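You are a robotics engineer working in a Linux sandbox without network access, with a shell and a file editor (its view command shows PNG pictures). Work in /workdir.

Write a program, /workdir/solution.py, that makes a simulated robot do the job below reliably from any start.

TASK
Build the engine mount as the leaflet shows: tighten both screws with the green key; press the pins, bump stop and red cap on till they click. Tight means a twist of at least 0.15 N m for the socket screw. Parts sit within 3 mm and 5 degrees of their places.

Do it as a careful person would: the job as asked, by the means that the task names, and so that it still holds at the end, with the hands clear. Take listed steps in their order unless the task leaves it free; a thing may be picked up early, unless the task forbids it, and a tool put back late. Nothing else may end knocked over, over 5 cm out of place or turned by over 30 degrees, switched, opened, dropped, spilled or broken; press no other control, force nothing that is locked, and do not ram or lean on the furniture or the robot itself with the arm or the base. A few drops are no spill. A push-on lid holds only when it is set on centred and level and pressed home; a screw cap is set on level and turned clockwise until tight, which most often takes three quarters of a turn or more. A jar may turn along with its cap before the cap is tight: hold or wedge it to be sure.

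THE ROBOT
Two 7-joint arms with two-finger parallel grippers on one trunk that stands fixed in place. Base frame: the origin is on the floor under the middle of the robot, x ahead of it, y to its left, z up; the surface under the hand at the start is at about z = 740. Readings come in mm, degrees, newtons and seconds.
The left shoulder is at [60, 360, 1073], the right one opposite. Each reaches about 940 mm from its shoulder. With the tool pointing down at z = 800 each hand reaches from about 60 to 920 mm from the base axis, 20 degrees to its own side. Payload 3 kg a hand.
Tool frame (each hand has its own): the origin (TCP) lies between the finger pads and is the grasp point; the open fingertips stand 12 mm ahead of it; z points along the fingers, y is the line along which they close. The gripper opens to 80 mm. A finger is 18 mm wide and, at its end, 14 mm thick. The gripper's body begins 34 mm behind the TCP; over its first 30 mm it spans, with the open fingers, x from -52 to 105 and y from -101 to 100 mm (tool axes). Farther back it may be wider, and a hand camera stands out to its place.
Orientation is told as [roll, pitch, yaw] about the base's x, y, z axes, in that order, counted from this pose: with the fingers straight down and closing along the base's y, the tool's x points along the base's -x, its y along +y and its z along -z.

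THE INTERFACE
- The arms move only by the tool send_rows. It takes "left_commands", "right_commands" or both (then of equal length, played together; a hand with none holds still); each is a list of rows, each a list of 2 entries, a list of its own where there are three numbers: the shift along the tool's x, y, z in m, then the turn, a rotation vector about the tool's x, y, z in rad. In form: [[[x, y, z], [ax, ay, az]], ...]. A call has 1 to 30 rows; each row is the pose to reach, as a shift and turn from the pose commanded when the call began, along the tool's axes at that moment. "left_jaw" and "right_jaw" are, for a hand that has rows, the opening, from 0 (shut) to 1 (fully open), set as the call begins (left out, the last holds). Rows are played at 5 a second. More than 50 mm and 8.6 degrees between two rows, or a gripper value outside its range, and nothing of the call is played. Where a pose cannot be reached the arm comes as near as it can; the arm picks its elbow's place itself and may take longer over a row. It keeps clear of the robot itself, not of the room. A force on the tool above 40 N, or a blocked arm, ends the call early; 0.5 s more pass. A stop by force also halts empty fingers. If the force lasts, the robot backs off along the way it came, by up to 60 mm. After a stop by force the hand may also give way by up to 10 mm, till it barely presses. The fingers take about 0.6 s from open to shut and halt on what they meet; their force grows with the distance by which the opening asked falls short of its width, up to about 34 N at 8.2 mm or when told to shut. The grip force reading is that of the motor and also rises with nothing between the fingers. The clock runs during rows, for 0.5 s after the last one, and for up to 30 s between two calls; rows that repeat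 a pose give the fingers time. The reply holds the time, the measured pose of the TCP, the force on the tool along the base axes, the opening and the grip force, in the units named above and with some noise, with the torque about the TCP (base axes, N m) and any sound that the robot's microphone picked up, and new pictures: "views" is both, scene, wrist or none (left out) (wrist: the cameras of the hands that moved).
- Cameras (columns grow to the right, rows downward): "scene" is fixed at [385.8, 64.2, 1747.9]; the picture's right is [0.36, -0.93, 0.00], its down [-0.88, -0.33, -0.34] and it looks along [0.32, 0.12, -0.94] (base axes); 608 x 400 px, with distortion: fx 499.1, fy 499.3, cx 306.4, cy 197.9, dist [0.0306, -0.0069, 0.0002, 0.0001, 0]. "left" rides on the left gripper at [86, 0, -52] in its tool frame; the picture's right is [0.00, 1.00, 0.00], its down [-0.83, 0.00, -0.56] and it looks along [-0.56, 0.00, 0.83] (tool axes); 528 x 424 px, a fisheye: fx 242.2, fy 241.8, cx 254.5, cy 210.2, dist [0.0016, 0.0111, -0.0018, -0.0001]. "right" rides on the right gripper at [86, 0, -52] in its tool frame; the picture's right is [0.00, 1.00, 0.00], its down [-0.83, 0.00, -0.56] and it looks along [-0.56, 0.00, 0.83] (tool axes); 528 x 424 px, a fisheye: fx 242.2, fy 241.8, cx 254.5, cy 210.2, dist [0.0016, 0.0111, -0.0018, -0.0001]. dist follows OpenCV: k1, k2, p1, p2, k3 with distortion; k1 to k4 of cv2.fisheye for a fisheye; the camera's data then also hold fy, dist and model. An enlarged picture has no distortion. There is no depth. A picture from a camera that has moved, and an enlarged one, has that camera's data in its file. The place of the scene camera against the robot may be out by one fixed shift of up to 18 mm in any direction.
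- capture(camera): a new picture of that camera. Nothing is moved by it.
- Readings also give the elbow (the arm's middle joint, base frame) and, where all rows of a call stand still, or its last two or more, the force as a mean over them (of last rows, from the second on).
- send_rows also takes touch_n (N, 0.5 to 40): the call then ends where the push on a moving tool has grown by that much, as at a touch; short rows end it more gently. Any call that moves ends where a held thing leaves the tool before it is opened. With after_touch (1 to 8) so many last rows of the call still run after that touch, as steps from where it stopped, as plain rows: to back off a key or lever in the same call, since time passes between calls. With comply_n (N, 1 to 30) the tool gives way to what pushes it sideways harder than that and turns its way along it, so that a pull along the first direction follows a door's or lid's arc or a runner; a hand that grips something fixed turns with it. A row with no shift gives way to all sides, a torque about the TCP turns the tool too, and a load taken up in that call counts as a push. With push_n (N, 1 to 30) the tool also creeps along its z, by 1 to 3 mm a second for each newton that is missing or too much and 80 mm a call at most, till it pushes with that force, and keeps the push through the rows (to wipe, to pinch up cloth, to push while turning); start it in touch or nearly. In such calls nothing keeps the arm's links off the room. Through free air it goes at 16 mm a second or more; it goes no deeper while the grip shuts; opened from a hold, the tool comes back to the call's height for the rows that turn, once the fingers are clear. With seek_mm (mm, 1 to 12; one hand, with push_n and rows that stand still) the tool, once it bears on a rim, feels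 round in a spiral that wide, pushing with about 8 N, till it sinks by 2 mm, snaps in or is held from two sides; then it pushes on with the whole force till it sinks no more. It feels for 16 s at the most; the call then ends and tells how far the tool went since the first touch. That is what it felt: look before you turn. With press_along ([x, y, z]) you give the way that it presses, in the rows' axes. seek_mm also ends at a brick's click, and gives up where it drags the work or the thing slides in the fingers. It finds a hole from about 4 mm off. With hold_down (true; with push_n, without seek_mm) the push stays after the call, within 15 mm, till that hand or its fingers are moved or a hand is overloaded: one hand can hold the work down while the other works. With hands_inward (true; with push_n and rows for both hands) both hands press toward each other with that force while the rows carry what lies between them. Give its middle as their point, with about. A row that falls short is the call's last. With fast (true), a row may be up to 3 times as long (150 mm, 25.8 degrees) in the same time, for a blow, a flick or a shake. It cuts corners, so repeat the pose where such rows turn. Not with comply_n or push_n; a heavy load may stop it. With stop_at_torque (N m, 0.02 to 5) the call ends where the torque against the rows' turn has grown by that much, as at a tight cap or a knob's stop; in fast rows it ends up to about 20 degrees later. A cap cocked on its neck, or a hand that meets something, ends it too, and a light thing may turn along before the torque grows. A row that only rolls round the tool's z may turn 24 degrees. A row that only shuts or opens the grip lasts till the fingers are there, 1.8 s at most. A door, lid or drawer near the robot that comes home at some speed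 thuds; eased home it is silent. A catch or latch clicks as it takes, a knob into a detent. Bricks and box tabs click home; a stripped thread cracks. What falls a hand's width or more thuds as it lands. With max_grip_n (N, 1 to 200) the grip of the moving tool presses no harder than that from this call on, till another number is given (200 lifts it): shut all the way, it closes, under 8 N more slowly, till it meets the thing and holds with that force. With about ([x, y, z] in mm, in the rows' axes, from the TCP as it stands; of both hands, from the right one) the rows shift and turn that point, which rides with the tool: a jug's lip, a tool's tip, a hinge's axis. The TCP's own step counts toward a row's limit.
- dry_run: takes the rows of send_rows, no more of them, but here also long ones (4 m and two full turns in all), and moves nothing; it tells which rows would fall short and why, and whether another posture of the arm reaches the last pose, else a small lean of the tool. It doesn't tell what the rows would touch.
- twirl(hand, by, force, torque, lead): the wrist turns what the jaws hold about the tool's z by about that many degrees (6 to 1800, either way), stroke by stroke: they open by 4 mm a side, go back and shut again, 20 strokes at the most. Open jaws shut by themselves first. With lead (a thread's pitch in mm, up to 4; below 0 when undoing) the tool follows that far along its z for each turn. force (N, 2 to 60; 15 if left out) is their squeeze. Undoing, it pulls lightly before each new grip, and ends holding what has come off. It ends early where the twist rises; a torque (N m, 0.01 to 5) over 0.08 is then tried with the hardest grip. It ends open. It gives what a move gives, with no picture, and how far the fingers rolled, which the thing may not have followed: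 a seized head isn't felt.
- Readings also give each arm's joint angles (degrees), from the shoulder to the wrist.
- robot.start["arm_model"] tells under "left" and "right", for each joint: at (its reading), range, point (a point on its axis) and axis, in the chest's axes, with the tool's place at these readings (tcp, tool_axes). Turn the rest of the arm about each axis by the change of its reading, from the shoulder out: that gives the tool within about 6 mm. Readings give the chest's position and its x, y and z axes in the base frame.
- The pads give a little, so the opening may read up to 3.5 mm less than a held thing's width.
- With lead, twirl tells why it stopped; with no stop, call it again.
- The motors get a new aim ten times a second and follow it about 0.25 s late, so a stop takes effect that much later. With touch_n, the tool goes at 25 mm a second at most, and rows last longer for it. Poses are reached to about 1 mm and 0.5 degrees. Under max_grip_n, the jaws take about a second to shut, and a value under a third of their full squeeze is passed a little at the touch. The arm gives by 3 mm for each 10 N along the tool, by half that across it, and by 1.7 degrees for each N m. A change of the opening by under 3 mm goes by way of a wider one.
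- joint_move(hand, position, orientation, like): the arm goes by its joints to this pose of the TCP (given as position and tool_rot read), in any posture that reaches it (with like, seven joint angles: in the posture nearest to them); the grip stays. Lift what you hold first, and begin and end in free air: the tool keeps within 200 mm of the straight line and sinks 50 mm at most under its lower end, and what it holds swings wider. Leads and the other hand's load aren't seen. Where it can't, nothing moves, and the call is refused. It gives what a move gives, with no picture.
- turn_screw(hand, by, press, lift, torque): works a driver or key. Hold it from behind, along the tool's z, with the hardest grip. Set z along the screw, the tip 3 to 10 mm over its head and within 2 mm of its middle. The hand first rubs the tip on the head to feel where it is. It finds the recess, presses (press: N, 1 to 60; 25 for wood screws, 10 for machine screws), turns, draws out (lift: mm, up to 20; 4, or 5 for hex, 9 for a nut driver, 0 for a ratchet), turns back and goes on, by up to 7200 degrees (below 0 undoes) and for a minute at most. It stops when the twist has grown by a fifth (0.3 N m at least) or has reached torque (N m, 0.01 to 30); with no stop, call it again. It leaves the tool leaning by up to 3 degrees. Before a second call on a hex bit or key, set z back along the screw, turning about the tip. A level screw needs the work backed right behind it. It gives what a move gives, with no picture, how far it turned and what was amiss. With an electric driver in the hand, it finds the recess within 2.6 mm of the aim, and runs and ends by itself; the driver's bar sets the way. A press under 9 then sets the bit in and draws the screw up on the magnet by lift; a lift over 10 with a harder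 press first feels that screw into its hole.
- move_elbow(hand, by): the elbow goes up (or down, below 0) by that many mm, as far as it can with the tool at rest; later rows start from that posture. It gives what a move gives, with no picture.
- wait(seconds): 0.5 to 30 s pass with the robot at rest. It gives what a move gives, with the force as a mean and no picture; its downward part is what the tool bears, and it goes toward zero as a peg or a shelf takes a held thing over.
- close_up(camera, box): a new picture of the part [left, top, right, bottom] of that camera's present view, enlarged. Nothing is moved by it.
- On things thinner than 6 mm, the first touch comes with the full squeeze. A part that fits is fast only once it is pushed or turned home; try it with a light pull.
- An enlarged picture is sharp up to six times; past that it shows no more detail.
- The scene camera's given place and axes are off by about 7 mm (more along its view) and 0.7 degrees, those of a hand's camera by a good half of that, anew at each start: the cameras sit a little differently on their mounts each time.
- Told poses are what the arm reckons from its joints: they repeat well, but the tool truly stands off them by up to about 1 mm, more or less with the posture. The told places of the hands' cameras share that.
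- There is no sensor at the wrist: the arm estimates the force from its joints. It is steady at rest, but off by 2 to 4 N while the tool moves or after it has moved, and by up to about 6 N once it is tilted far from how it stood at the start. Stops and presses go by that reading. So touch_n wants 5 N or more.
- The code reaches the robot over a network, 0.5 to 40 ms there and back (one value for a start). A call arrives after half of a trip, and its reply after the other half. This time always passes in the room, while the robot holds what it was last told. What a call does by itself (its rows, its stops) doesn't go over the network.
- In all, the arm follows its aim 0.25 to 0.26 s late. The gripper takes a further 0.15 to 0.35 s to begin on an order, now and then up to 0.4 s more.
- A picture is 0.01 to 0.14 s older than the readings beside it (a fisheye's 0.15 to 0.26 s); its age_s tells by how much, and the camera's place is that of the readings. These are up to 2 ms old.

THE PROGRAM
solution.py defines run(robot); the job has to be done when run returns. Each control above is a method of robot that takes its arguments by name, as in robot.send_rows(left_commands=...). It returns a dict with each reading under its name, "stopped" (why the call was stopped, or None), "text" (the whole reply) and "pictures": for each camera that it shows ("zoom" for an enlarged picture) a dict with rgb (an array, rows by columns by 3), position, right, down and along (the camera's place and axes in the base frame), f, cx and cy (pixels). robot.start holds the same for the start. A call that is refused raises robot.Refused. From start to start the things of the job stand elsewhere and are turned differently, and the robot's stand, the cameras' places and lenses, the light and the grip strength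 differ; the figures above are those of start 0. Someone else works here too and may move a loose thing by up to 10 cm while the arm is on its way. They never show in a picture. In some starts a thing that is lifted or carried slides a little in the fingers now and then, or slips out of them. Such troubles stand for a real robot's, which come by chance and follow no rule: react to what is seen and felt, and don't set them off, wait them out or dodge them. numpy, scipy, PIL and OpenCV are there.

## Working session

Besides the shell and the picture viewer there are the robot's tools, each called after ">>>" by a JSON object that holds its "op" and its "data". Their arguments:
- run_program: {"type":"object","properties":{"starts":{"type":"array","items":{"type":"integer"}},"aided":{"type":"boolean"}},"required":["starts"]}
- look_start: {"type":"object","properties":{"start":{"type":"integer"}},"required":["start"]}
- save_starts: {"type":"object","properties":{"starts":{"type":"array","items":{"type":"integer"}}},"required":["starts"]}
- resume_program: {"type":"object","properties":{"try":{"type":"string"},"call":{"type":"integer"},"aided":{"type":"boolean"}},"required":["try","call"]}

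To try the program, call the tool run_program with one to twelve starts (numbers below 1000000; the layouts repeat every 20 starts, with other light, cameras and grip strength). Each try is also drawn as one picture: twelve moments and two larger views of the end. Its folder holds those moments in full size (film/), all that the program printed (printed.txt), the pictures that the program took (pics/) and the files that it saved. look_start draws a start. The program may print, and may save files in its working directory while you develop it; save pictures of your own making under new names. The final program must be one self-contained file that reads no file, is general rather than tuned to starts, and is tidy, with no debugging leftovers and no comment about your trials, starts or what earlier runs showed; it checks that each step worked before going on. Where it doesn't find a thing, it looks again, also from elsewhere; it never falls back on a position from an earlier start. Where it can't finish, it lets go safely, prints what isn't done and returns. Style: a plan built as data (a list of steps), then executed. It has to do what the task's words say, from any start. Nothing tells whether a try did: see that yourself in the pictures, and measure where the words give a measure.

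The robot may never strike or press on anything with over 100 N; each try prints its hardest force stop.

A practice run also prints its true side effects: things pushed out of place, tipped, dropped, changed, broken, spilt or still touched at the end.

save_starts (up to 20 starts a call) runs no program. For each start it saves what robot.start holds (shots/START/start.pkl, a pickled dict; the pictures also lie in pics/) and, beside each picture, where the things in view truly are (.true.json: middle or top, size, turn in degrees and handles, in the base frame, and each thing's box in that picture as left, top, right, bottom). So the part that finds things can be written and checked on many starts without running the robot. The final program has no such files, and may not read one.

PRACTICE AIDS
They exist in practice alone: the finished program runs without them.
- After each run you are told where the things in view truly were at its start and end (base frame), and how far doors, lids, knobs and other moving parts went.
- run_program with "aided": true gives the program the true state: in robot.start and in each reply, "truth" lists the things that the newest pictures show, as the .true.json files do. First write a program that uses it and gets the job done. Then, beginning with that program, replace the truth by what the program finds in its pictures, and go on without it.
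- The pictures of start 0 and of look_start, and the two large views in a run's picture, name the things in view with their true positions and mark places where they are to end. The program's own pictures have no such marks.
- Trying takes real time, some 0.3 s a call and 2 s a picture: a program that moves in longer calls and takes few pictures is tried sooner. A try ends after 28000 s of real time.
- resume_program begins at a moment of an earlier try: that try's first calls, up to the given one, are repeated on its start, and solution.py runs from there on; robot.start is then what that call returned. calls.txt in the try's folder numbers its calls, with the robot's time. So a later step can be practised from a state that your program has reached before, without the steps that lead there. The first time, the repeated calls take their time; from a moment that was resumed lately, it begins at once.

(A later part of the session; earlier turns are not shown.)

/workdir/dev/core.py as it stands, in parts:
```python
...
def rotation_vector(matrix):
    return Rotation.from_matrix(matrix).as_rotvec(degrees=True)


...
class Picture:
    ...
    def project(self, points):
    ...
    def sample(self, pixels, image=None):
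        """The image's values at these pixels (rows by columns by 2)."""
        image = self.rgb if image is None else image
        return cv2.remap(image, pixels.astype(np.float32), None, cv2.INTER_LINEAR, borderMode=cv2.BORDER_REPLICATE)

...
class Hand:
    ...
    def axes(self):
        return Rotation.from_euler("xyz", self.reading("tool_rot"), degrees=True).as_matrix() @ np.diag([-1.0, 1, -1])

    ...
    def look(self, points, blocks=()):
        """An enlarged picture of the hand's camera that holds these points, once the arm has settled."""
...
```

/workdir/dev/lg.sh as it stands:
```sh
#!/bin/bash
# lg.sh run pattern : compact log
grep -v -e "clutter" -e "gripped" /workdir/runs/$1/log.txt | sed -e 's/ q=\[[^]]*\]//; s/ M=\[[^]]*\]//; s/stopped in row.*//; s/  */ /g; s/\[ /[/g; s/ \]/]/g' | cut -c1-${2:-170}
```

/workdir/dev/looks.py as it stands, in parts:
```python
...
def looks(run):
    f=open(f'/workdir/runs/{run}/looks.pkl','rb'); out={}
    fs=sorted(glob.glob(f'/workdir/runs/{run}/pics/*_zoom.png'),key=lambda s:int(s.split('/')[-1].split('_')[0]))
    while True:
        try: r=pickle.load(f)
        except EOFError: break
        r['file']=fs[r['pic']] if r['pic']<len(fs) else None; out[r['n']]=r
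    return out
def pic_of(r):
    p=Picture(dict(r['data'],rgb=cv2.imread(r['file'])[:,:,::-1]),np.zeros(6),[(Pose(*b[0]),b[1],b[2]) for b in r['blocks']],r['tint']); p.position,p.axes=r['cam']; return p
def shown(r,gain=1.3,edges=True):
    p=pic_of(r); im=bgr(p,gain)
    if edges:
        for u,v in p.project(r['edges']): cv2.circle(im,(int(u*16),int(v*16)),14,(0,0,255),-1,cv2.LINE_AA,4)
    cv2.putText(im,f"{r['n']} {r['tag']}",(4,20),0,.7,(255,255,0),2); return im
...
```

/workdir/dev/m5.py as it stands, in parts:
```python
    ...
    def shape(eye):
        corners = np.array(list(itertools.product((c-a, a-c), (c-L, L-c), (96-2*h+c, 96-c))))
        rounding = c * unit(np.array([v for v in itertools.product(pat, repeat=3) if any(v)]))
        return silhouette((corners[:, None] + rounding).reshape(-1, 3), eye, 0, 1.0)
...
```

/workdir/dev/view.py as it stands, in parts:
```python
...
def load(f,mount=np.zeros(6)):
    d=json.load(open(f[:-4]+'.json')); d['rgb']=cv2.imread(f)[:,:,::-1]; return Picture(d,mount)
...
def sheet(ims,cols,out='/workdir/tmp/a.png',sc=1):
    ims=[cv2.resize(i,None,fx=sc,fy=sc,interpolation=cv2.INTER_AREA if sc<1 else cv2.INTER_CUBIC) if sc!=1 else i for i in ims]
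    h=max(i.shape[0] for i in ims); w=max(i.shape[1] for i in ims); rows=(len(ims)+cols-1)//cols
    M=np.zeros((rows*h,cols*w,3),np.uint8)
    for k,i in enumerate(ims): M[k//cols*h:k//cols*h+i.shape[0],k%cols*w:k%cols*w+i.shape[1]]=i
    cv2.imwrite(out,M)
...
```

```bash
cd /workdir; cat dev/off.py dev/looks.py dev/view.py dev/ed.py; dev/lg.sh 033_start40 230 | sed -n 52,75p
```

```text
from view import *
exec(open('/workdir/dev/devtools.py').read())
import core
def note(*a,**k): print(*(fmt(x) for x in a))
core.note=note
def state(run,n): return restore(f'/workdir/runs/{run}/state{n}.pkl',None)
from off import *
def looks(run):
    f=open(f'/workdir/runs/{run}/looks.pkl','rb'); out={}
    fs=sorted(glob.glob(f'/workdir/runs/{run}/pics/*_zoom.png'),key=lambda s:int(s.split('/')[-1].split('_')[0]))
    while True:
        try: r=pickle.load(f)
        except EOFError: break
        r['file']=fs[r['pic']] if r['pic']<len(fs) else None; out[r['n']]=r
    return out
def pic_of(r):
    p=Picture(dict(r['data'],rgb=cv2.imread(r['file'])[:,:,::-1]),np.zeros(6),[(Pose(*b[0]),b[1],b[2]) for b in r['blocks']],r['tint']); p.position,p.axes=r['cam']; return p
def shown(r,gain=1.3,edges=True):
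    p=pic_of(r); im=bgr(p,gain)
    if edges:
        for u,v in p.project(r['edges']): cv2.circle(im,(int(u*16),int(v*16)),14,(0,0,255),-1,cv2.LINE_AA,4)
    cv2.putText(im,f"{r['n']} {r['tag']}",(4,20),0,.7,(255,255,0),2); return im
if __name__=='__main__':
    L=looks(sys.argv[1]); ns=[int(n) for n in sys.argv[4:]]
    sheet([shown(L[n]) for n in ns],int(sys.argv[2]),sc=float(sys.argv[3]))
import sys; sys.path.insert(0,'/workdir/dev')
from core import *
import pickle, json, glob
np.set_printoptions(precision=2,suppress=True,linewidth=200)
def load(f,mount=np.zeros(6)):
    d=json.load(open(f[:-4]+'.json')); d['rgb']=cv2.imread(f)[:,:,::-1]; return Picture(d,mount)
def top(pic,c,half,z,step,grid=10,gain=1):
    c=np.array(c,float)[:2]; half=np.array(half)*np.ones(2)
    x,y=np.meshgrid(np.arange(c[0]-half[0],c[0]+half[0],step),np.arange(c[1]-half[1],c[1]+half[1],step),indexing='ij'); px=pic.project(np.stack([x,y,0*x+z],-1)); im,ok=pic.sample(px),pic.covers(px); im=np.clip(im*ok[...,None]*gain,0,255).astype(np.uint8)[:,:,::-1].copy()
    if grid:
        for a in np.arange(-(half[0]//grid)*grid,half[0],grid):
            for b in np.arange(-(half[1]//grid)*grid,half[1],grid):
                cv2.circle(im,(int(round((b+half[1])/step)),int(round((a+half[0])/step))),1 if (a or b) else 3,(0,0,255),-1)
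    return im
def sheet(ims,cols,out='/workdir/tmp/a.png',sc=1):
    ims=[cv2.resize(i,None,fx=sc,fy=sc,interpolation=cv2.INTER_AREA if sc<1 else cv2.INTER_CUBIC) if sc!=1 else i for i in ims]
    h=max(i.shape[0] for i in ims); w=max(i.shape[1] for i in ims); rows=(len(ims)+cols-1)//cols
    M=np.zeros((rows*h,cols*w,3),np.uint8)
    for k,i in enumerate(ims): M[k//cols*h:k//cols*h+i.shape[0],k%cols*w:k%cols*w+i.shape[1]]=i
    cv2.imwrite(out,M)
def bgr(pic,gain=1): return np.clip(pic.rgb[:,:,::-1]*gain,0,255).astype(np.uint8).copy()
def draw(pic,shape,pose,im=None,col=(0,0,255),sc=1,gain=1):
    if im is None: im=cv2.resize(bgr(pic,gain),None,fx=sc,fy=sc,interpolation=cv2.INTER_CUBIC)
    e=visible_edges(shape,pic,pose)
    for u,v in pic.project(pose.outward(e[:,:3])): cv2.circle(im,(int(round(((u+.5)*sc-.5)*16)),int(round(((v+.5)*sc-.5)*16))),12,col,-1,cv2.LINE_AA,4)
    return im
def pfit(make,x0,pics,reach=1.0,show=None):
    """fit free parameters of an edge model make(x,eye) in world coordinates"""
    x=np.array(x0,float); I=Pose(np.zeros(3))
    for sh in (1,1,.6,.4,.3,.3):
        M=[]
        for p in pics:
            e=make(x,p.position); n=len(e); ok=p.sees(e[:,:3])
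            w=max(sh*reach/pixel_size(p,e[0,:3]),1.5)
            f,nr,cl=nearest_edges(p,I,e,w); M.append((p,f,nr,cl*ok/w,x.copy()))
        def res(y):
            return np.concatenate([dot(f-p.project(make(y,p.position)[:,:3]),nr)*cl*2 for p,f,nr,cl,_ in M]+[(y-x0)*.02])
        r=least_squares(res,x,loss='cauchy',f_scale=.5); x=r.x
    return x
def circ(c,r,sign=0,n=60):
    a=np.arange(n)*2*np.pi/n; z=0*a
    return np.column_stack([c[0]+r*np.cos(a),c[1]+r*np.sin(a),c[2]+z,-np.sin(a),np.cos(a),z,z+sign])
def seg(a,b,sign=0,n=30):
    a,b=np.array(a,float),np.array(b,float); s=np.linspace(.05,.95,n)[:,None]
    return np.column_stack([a+(b-a)*s,np.tile([*unit(b-a),sign],(n,1))])
def sub(path, old, new, count=1):
    path='/workdir/src/'+path if not path.startswith('/') else path
    s=open(path).read(); assert s.count(old)==count, (path, old, s.count(old))
    open(path,'w').write(s.replace(old,new))
def between(path, start, end, new):
    path='/workdir/src/'+path if not path.startswith('/') else path
    s=open(path).read(); assert s.count(start)==1,(start,s.count(start)); i=s.index(start); j=s.index(end,i+1) if end else len(s)
    open(path,'w').write(s[:i]+new+s[j:])
[174] placed [0.07 0.12 -0.59] 0.76 #21
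[174] == STEP 5 make room for the cast arm t 352.60 cpu 52 02:33:43
[174] == STEP 6 fit the cast arm t 352.60 cpu 52 02:33:43
[174] choose cast arm 0.47 <l c98 t35 w20 tip15.5 turn270 1.00> <l c270 t35 w20 tip15.5 turn270 0.30>
[179] sight [817.45 84.29 812.] [-0.94 -0.54 0.] 0.99 #22
[182] sight [817.69 -5.8 812.] [-0.68 -0.63 0.] 0.99 #23
[186] pick cast arm <l c98 t35 w20 tip15.5 turn270 1.00> [620.58 -12.73 740.] [-0.73 0.52 -0.] 0.70 0.00 #24
[191] reference [-0.2 -0.07 -0.] 0.90 #25 TRUE [-0.9 -0.75 0.37] tilt 0 vs 0
[197] in hand [0.04 0.26 -0.] [0.15 0.11 -0.03] 0.85 0.85 0.85 #26 TRUE [-0.81 -0.23 0.31] tilt 0 vs 1
[197] TROUBLE the cast arm can't be set there as it lies in the fingers
[203] in hand [0.13 -0.22 -0.] [0.01 -0.08 0.02] 0.89 0.88 0.88 #27 TRUE [0.12 -0.38 0.03] tilt 0 vs 1
[205] lowered True [0.02 -0.23 6.3] | p=[620.8 -12.6 770.4] F=[-0.8 0.4 -4.6] w=21.8 
[206] let go | p=[620.8 -12.6 770.3] F=[-0.7 0.2 -0.5] w=34.0 
[209] OFF AIM [np.float64(700.0), np.float64(470.0), np.float64(1010.0), 180, 0] [-2.2 2. -3.5] [-0.2 -0. 0.4] | p=[697.8 472. 1006.5] F=[-1.2 -0.2 -0.9] w=79.9 
[227] found cast arm 1 0.84[621.35 -13.3]
[227] found plate 2 0.68[628.49 -231.57] 0.11[579.22 -277.42]
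[227] found ring 2 0.83[713.61 410.9] 0.81[801.29 331.6]
[227] found cap 1 0.92[803.13 -155.47]
[233] tray bump stop 0.95[762.36 -141.17] 0.10[762.35 -230.99] 0.08[713.01 -228.4]
[233] tray screw 0.81[714.51 -141.08] 0.70[714.42 -184.95] 0.19[763.72 -185.05]
[233] tray pin 0.68[762.3 -185.03] 0.62[714.46 -228.82] 0.05[762.29 -231.04]
[233] choose cast arm 0.47 <l c98 t35 w20 tip15.5 turn270 1.00> <l c270 t35 w20 tip15.5 turn270 0.30>
[238] sight [817.81 84.58 812.] [-0.58 -0.25 0.] 0.99 #29
[241] sight [817.72 -5.54 812.] [-0.65 -0.37 0.] 0.99 #30
```

```bash
cd /workdir
cd dev; cat > t22.py <<'EOF'
from looks import *
ims=[]
for s in (41,46,48,50):
    L=looks(f'032_start{s}')
    cl=[r for r in L.values() if r['tag']=='close']
    print(s,[(r['n'],pic_of(r).rgb.shape[:2]) for r in cl][:3],[r['n'] for r in L.values() if r['tag']=='overview'])
    ims+=[shown(r,edges=False) for r in cl[::2]]
print(len(ims))
sheet(ims,6,sc=0.5)
EOF
python3 t22.py; grep -h "close" ../runs/032_start*/log.txt | sed 's/  */ /g' | awk 'NR%2==1' | cut -c1-80
```

```text
41 [(29, (528, 528)), (30, (528, 528)), (31, (528, 528))] [23, 24, 25, 26, 27, 28]
46 [(30, (528, 528)), (31, (528, 528)), (32, (528, 528))] [24, 25, 26, 27, 28, 29]
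48 [(30, (528, 528)), (31, (528, 528)), (32, (528, 528))] [24, 25, 26, 27, 28, 29]
50 [(29, (528, 528)), (30, (528, 528)), (31, (528, 528))] [23, 24, 25, 26, 27, 28]
17
[271] close rubber ring [789. 5. 745.] 180 #29
[282] close socket screw [ 724. -369. 762.] 74 #31
[288] close locating pin [ 775. -285. 747.] 90 #33
[294] close orange bump stop [ 654. -238. 753.] 90 #35
[274] close mount bush [674. 296. 756.] 180 #30
[282] close socket screw [ 718. -227. 761.] 73 #32
[288] close locating pin [ 752. -126. 747.] 90 #34
[294] close locating pin [ 733. -116. 747.] 90 #36
[300] close orange bump stop [713. -11. 753.] 100 #38
[276] close mount bush [706. -44. 756.] 180 #30
[282] close socket screw [ 714. -208. 750.] 180 #32
[288] close locating pin [ 786. -259. 747.] 90 #34
[294] close orange bump stop [ 718. -137. 755.] 180 #36
[266] close mount bush [737. -17. 754.] 90 #29
[272] close socket screw [ 720. -285. 766.] 35 #31
[278] close locating pin [ 743. -365. 763.] 90 #33
[284] close locating pin [ 710. -189. 747.] 90 #35
```

View /workdir/tmp/a.png

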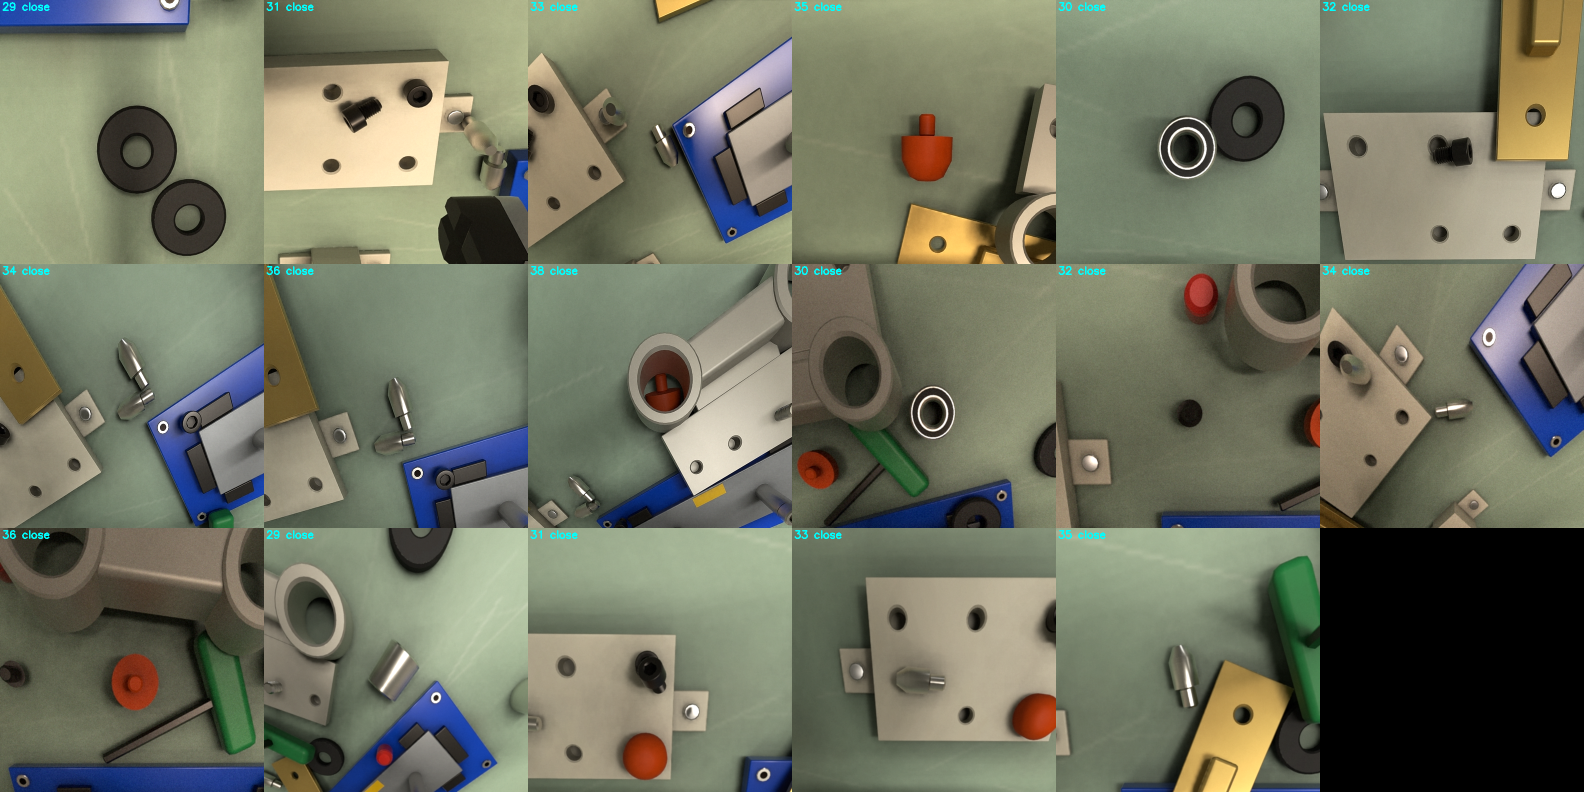

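```bash
cd /workdir/dev; cat > t23.py <<'EOF'
from looks import *
run=sys.argv[1]
fs=sorted(glob.glob(f'/workdir/runs/{run}/pics/*_zoom.png'),key=lambda s:int(s.split('/')[-1].split('_')[0]))
first=[load(f) for f in fs[:6]]
# later overviews: pictures with the same camera place
groups=[[f for f in fs[6:] if np.linalg.norm(np.array(json.load(open(f[:-4]+'.json'))['position'])-p.position)<15] for p in first]
print([len(g) for g in groups])
ims=[]
for p,g in zip(first,groups):
    q=load(g[int(sys.argv[2])]); print(p.rgb.shape,q.rgb.shape,q.position-p.position,rotation_vector(q.axes.T@p.axes),p.data['f'],q.data['f'],np.median(q.rgb/(p.rgb+1),axis=(0,1)))
    v,u=np.mgrid[:q.rgb.shape[0],:q.rgb.shape[1]]
    ray=np.stack([(u-q.data['cx'])/q.data['f'],(v-q.data['cy'])/q.data['f'],0*u+1],-1)@q.axes.T
    pts=q.position+ray*((748-q.position[2])/ray[...,2:])
    old=p.sample(p.project(pts))
    d=np.abs(np.log(cv2.GaussianBlur(q.rgb,(0,0),1.5)+10)-np.log(cv2.GaussianBlur(old,(0,0),1.5)+10)).max(-1)
    ims.append((bgr(q),cv2.cvtColor(np.clip(d*500,0,255).astype(np.uint8),cv2.COLOR_GRAY2BGR)))
k=[int(a) for a in sys.argv[3:]]
sheet([ims[i][0] for i in k]+[ims[i][1] for i in k],len(k))
EOF
python3 t23.py 033_start31 0 2 5 4
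```

```text
[5, 5, 5, 5, 5, 5]
(528, 528, 3) (528, 528, 3) [ 0.6  0.7 -0.4] [-0.26  0.13 -0.1 ] 327.2 323.7 [0.99 0.99 0.99]
(528, 528, 3) (528, 528, 3) [ 0.   0.3 -0.1] [ 0.11 -0.17 -0.15] 327.2 321.3 [0.96 0.96 0.96]
(528, 528, 3) (528, 528, 3) [ 0.4  0.4 -0.2] [ 0.14 -0.18 -0.13] 325.7 321.3 [1.02 1.02 1.02]
(528, 528, 3) (528, 528, 3) [-0.1 -0.1  0.6] [0.06 0.26 0.12] 329.6 339.3 [0.94 0.94 0.94]
(528, 528, 3) (528, 528, 3) [0.  0.5 0.5] [0.07 0.24 0.14] 329.6 340.9 [1. 1. 1.]
(528, 528, 3) (528, 528, 3) [-0.7  0.2  0.8] [ 0.06 -0.13 -0.21] 329.6 342.5 [1.02 1.02 1.02]
```

View /workdir/tmp/a.png

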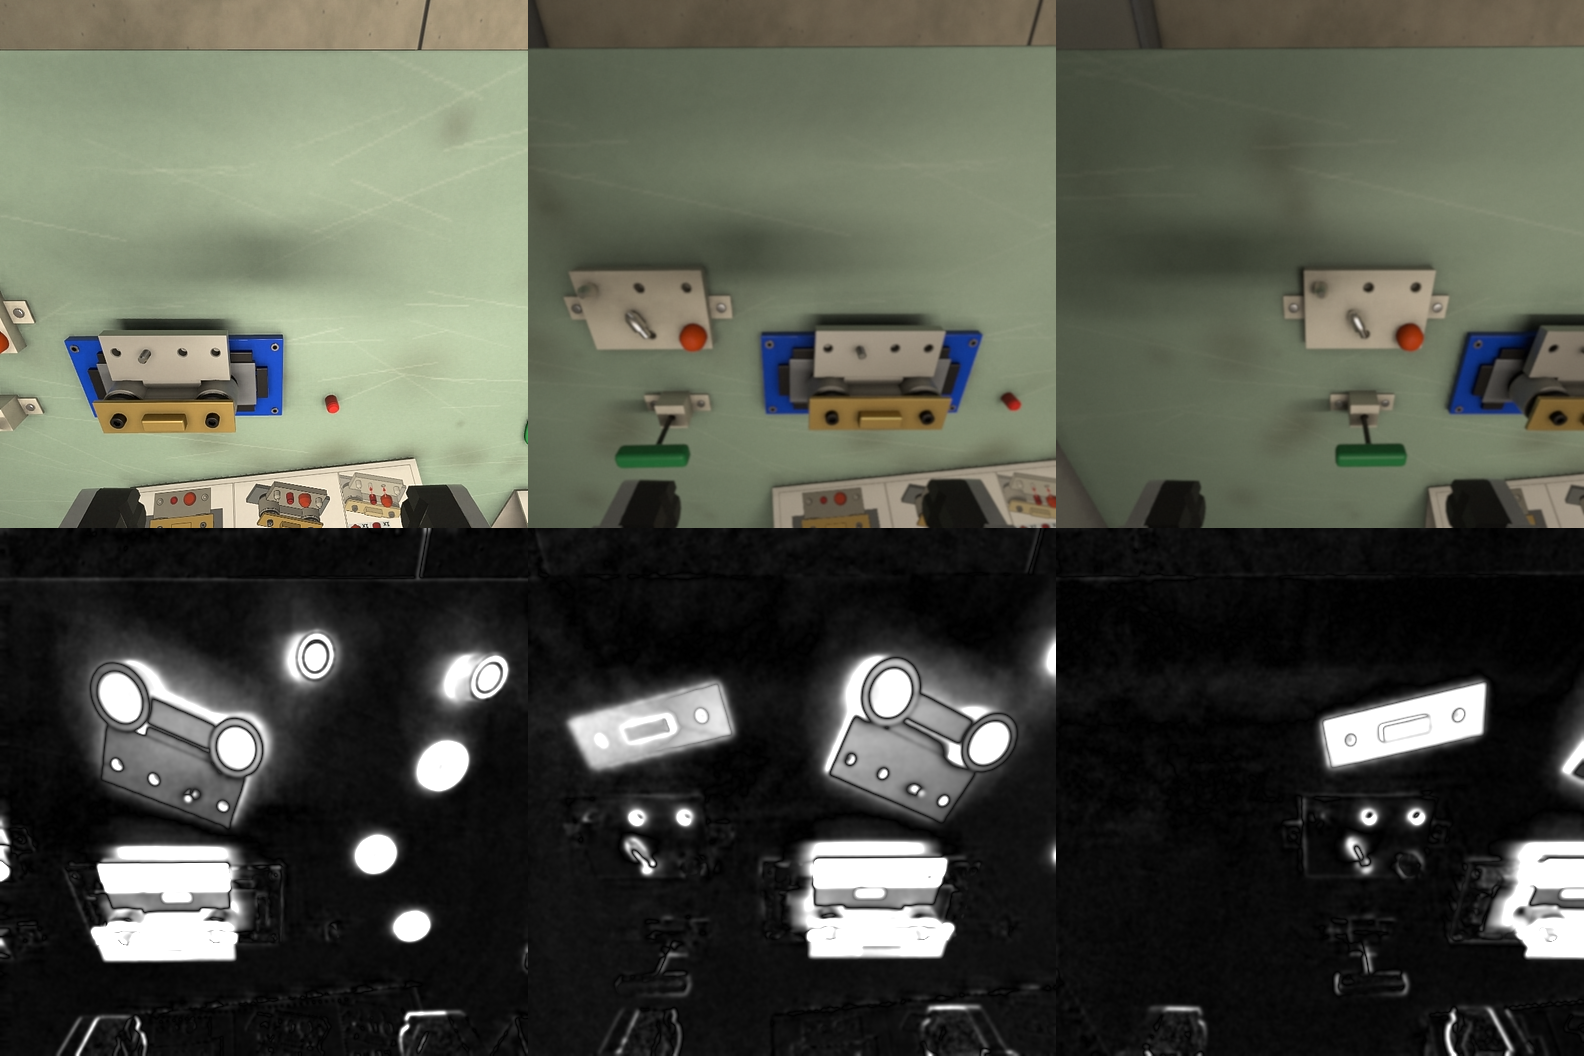

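```bash
cd /workdir
for k in "cast arm" plate ring bush cap key; do echo "$k: $(cat runs/033_*/log.txt runs/031_*/log.txt | grep "found $k" | grep -o "[01]\.[0-9][0-9]\[" | tr -d '[' | sort -n | awk '{a[int($1*10)]++} END{for(i=0;i<10;i++) printf "%d:%d ", i, a[i]}')"; done; for k in "bump stop" screw pin; do echo "$k: $(cat runs/033_*/log.txt | grep "tray $k" | grep -o "[01]\.[0-9][0-9]\[" | tr -d '[' | sort -n | awk '{a[int($1*20)]++} END{for(i=0;i<20;i++) printf "%.2f:%d ", i/20, a[i]}')"; done; grep -n "search(" src/*.py | cut -c1-150; cat runs/033_*/log.txt | grep "\] pick" | sed 's/<.*>//; s/\[[^]]*\]//g' | awk '{n=$2; if(n=="cast"||n=="bump") {v=$4} else v=$3; if(!(n in m)||v<m[n]) m[n]=v; s[n]+=v; c[n]++} END{for(n in m) print n,m[n],s[n]/c[n],c[n]}'
```

```text
cast arm: 0:0 1:12 2:0 3:0 4:0 5:0 6:4 7:12 8:19 9:0 
plate: 0:6 1:23 2:0 3:0 4:0 5:4 6:12 7:19 8:6 9:0 
ring: 0:2 1:2 2:0 3:0 4:0 5:0 6:3 7:36 8:89 9:0 
bush: 0:0 1:36 2:1 3:4 4:18 5:16 6:15 7:4 8:0 9:0 
cap: 0:0 1:0 2:4 3:7 4:2 5:0 6:2 7:4 8:42 9:12 
key: 0:6 1:18 2:0 3:0 4:5 5:19 6:0 7:0 8:0 9:0 
bump stop: 0.00:0 0.05:38 0.10:20 0.15:0 0.20:0 0.25:0 0.30:0 0.35:0 0.40:0 0.45:0 0.50:0 0.55:0 0.60:1 0.65:0 0.70:0 0.75:2 0.80:4 0.85:7 0.90:11 0.95:4 
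screw: 0.00:0 0.05:0 0.10:9 0.15:11 0.20:4 0.25:0 0.30:0 0.35:0 0.40:1 0.45:6 0.50:4 0.55:9 0.60:9 0.65:8 0.70:5 0.75:4 0.80:2 0.85:0 0.90:0 0.95:0 
pin: 0.00:11 0.05:16 0.10:9 0.15:2 0.20:0 0.25:1 0.30:1 0.35:8 0.40:10 0.45:10 0.50:5 0.55:6 0.60:5 0.65:2 0.70:1 0.75:0 0.80:0 0.85:0 0.90:0 0.95:0 
src/20_pictures.py:162:def search(shape, picture, poses, shifts, step=1.0):
src/40_hand.py:203:        pose = search(self.shape, self.picture, poses, shifts, step)
src/50_survey.py:56:    pose = search(kind.shape, pictures[0], [pose.spun(turn) for turn in turns], grid([reach, reach, 0], step), 1.3 * step)
src/50_survey.py:63:    pose = search(kind.shape, picture, leans, grid([2, 2, 0], 1, pose.axes), 1.5)
src/50_survey.py:64:    pose = search(kind.shape, picture, [pose.spun(turn) for turn in range(-12, 13, 2)], grid([2, 2, 1], 0.5, pose.axes), 0.8)
src/50_survey.py:70:    pose = search(handle_shape, picture, [pose.at(HANDLE * UP)], grid([0.5, 0, 4], 0.25, spin(heading)) - 2 * UP, 0.5)
src/50_survey.py:74:    pose = search(tip_shape, picture, swings, np.zeros((1, 3)), 0.3)
src/50_survey.py:109:            pose = search(fixture_shape, picture, poses, grid([21, 21, 4.5], 1.5) * [1, 1, 2], 1.5)
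src/50_survey.py:111:                head = search(round_shape(2.2, 1), picture, [pose.at(bolt)], grid([4, 4, 0], 0.5), 0.7)
src/60_job.py:110:        pose = search(finger_shape, picture, [hand.tool], grid([0, 4, 0], 0.2, hand.axes), 0.3)
src/60_job.py:389:            pose = search(shape, picture, [mark], grid([7, 7, 0], 0.4), 0.5)
src/60_job.py:399:            pose = search(seat.inner, picture, [goal], grid([1.5, 1.5, 0], 0.15), 0.25)
src/60_job.py:410:        pose = search(kind.shape, picture, [middle], grid([0.6, 0.6, seat.depth / 2 + 2], 0.6), 0.8)
src/60_job.py:510:            pose = search(head_shape, picture, [Pose(start)], grid(reach, 0.3), 0.4)
cap 0.21 0.522857 14
key 0.83 0.873077 13
plate 0.29 0.390714 14
bush 0.58 0.741071 28
ring 0.01 0.704902 51
bump 0.82 0.872 10
pin 0.39 0.53 22
screw 0.48 0.672273 22
cast 0.62 0.7225 12
```

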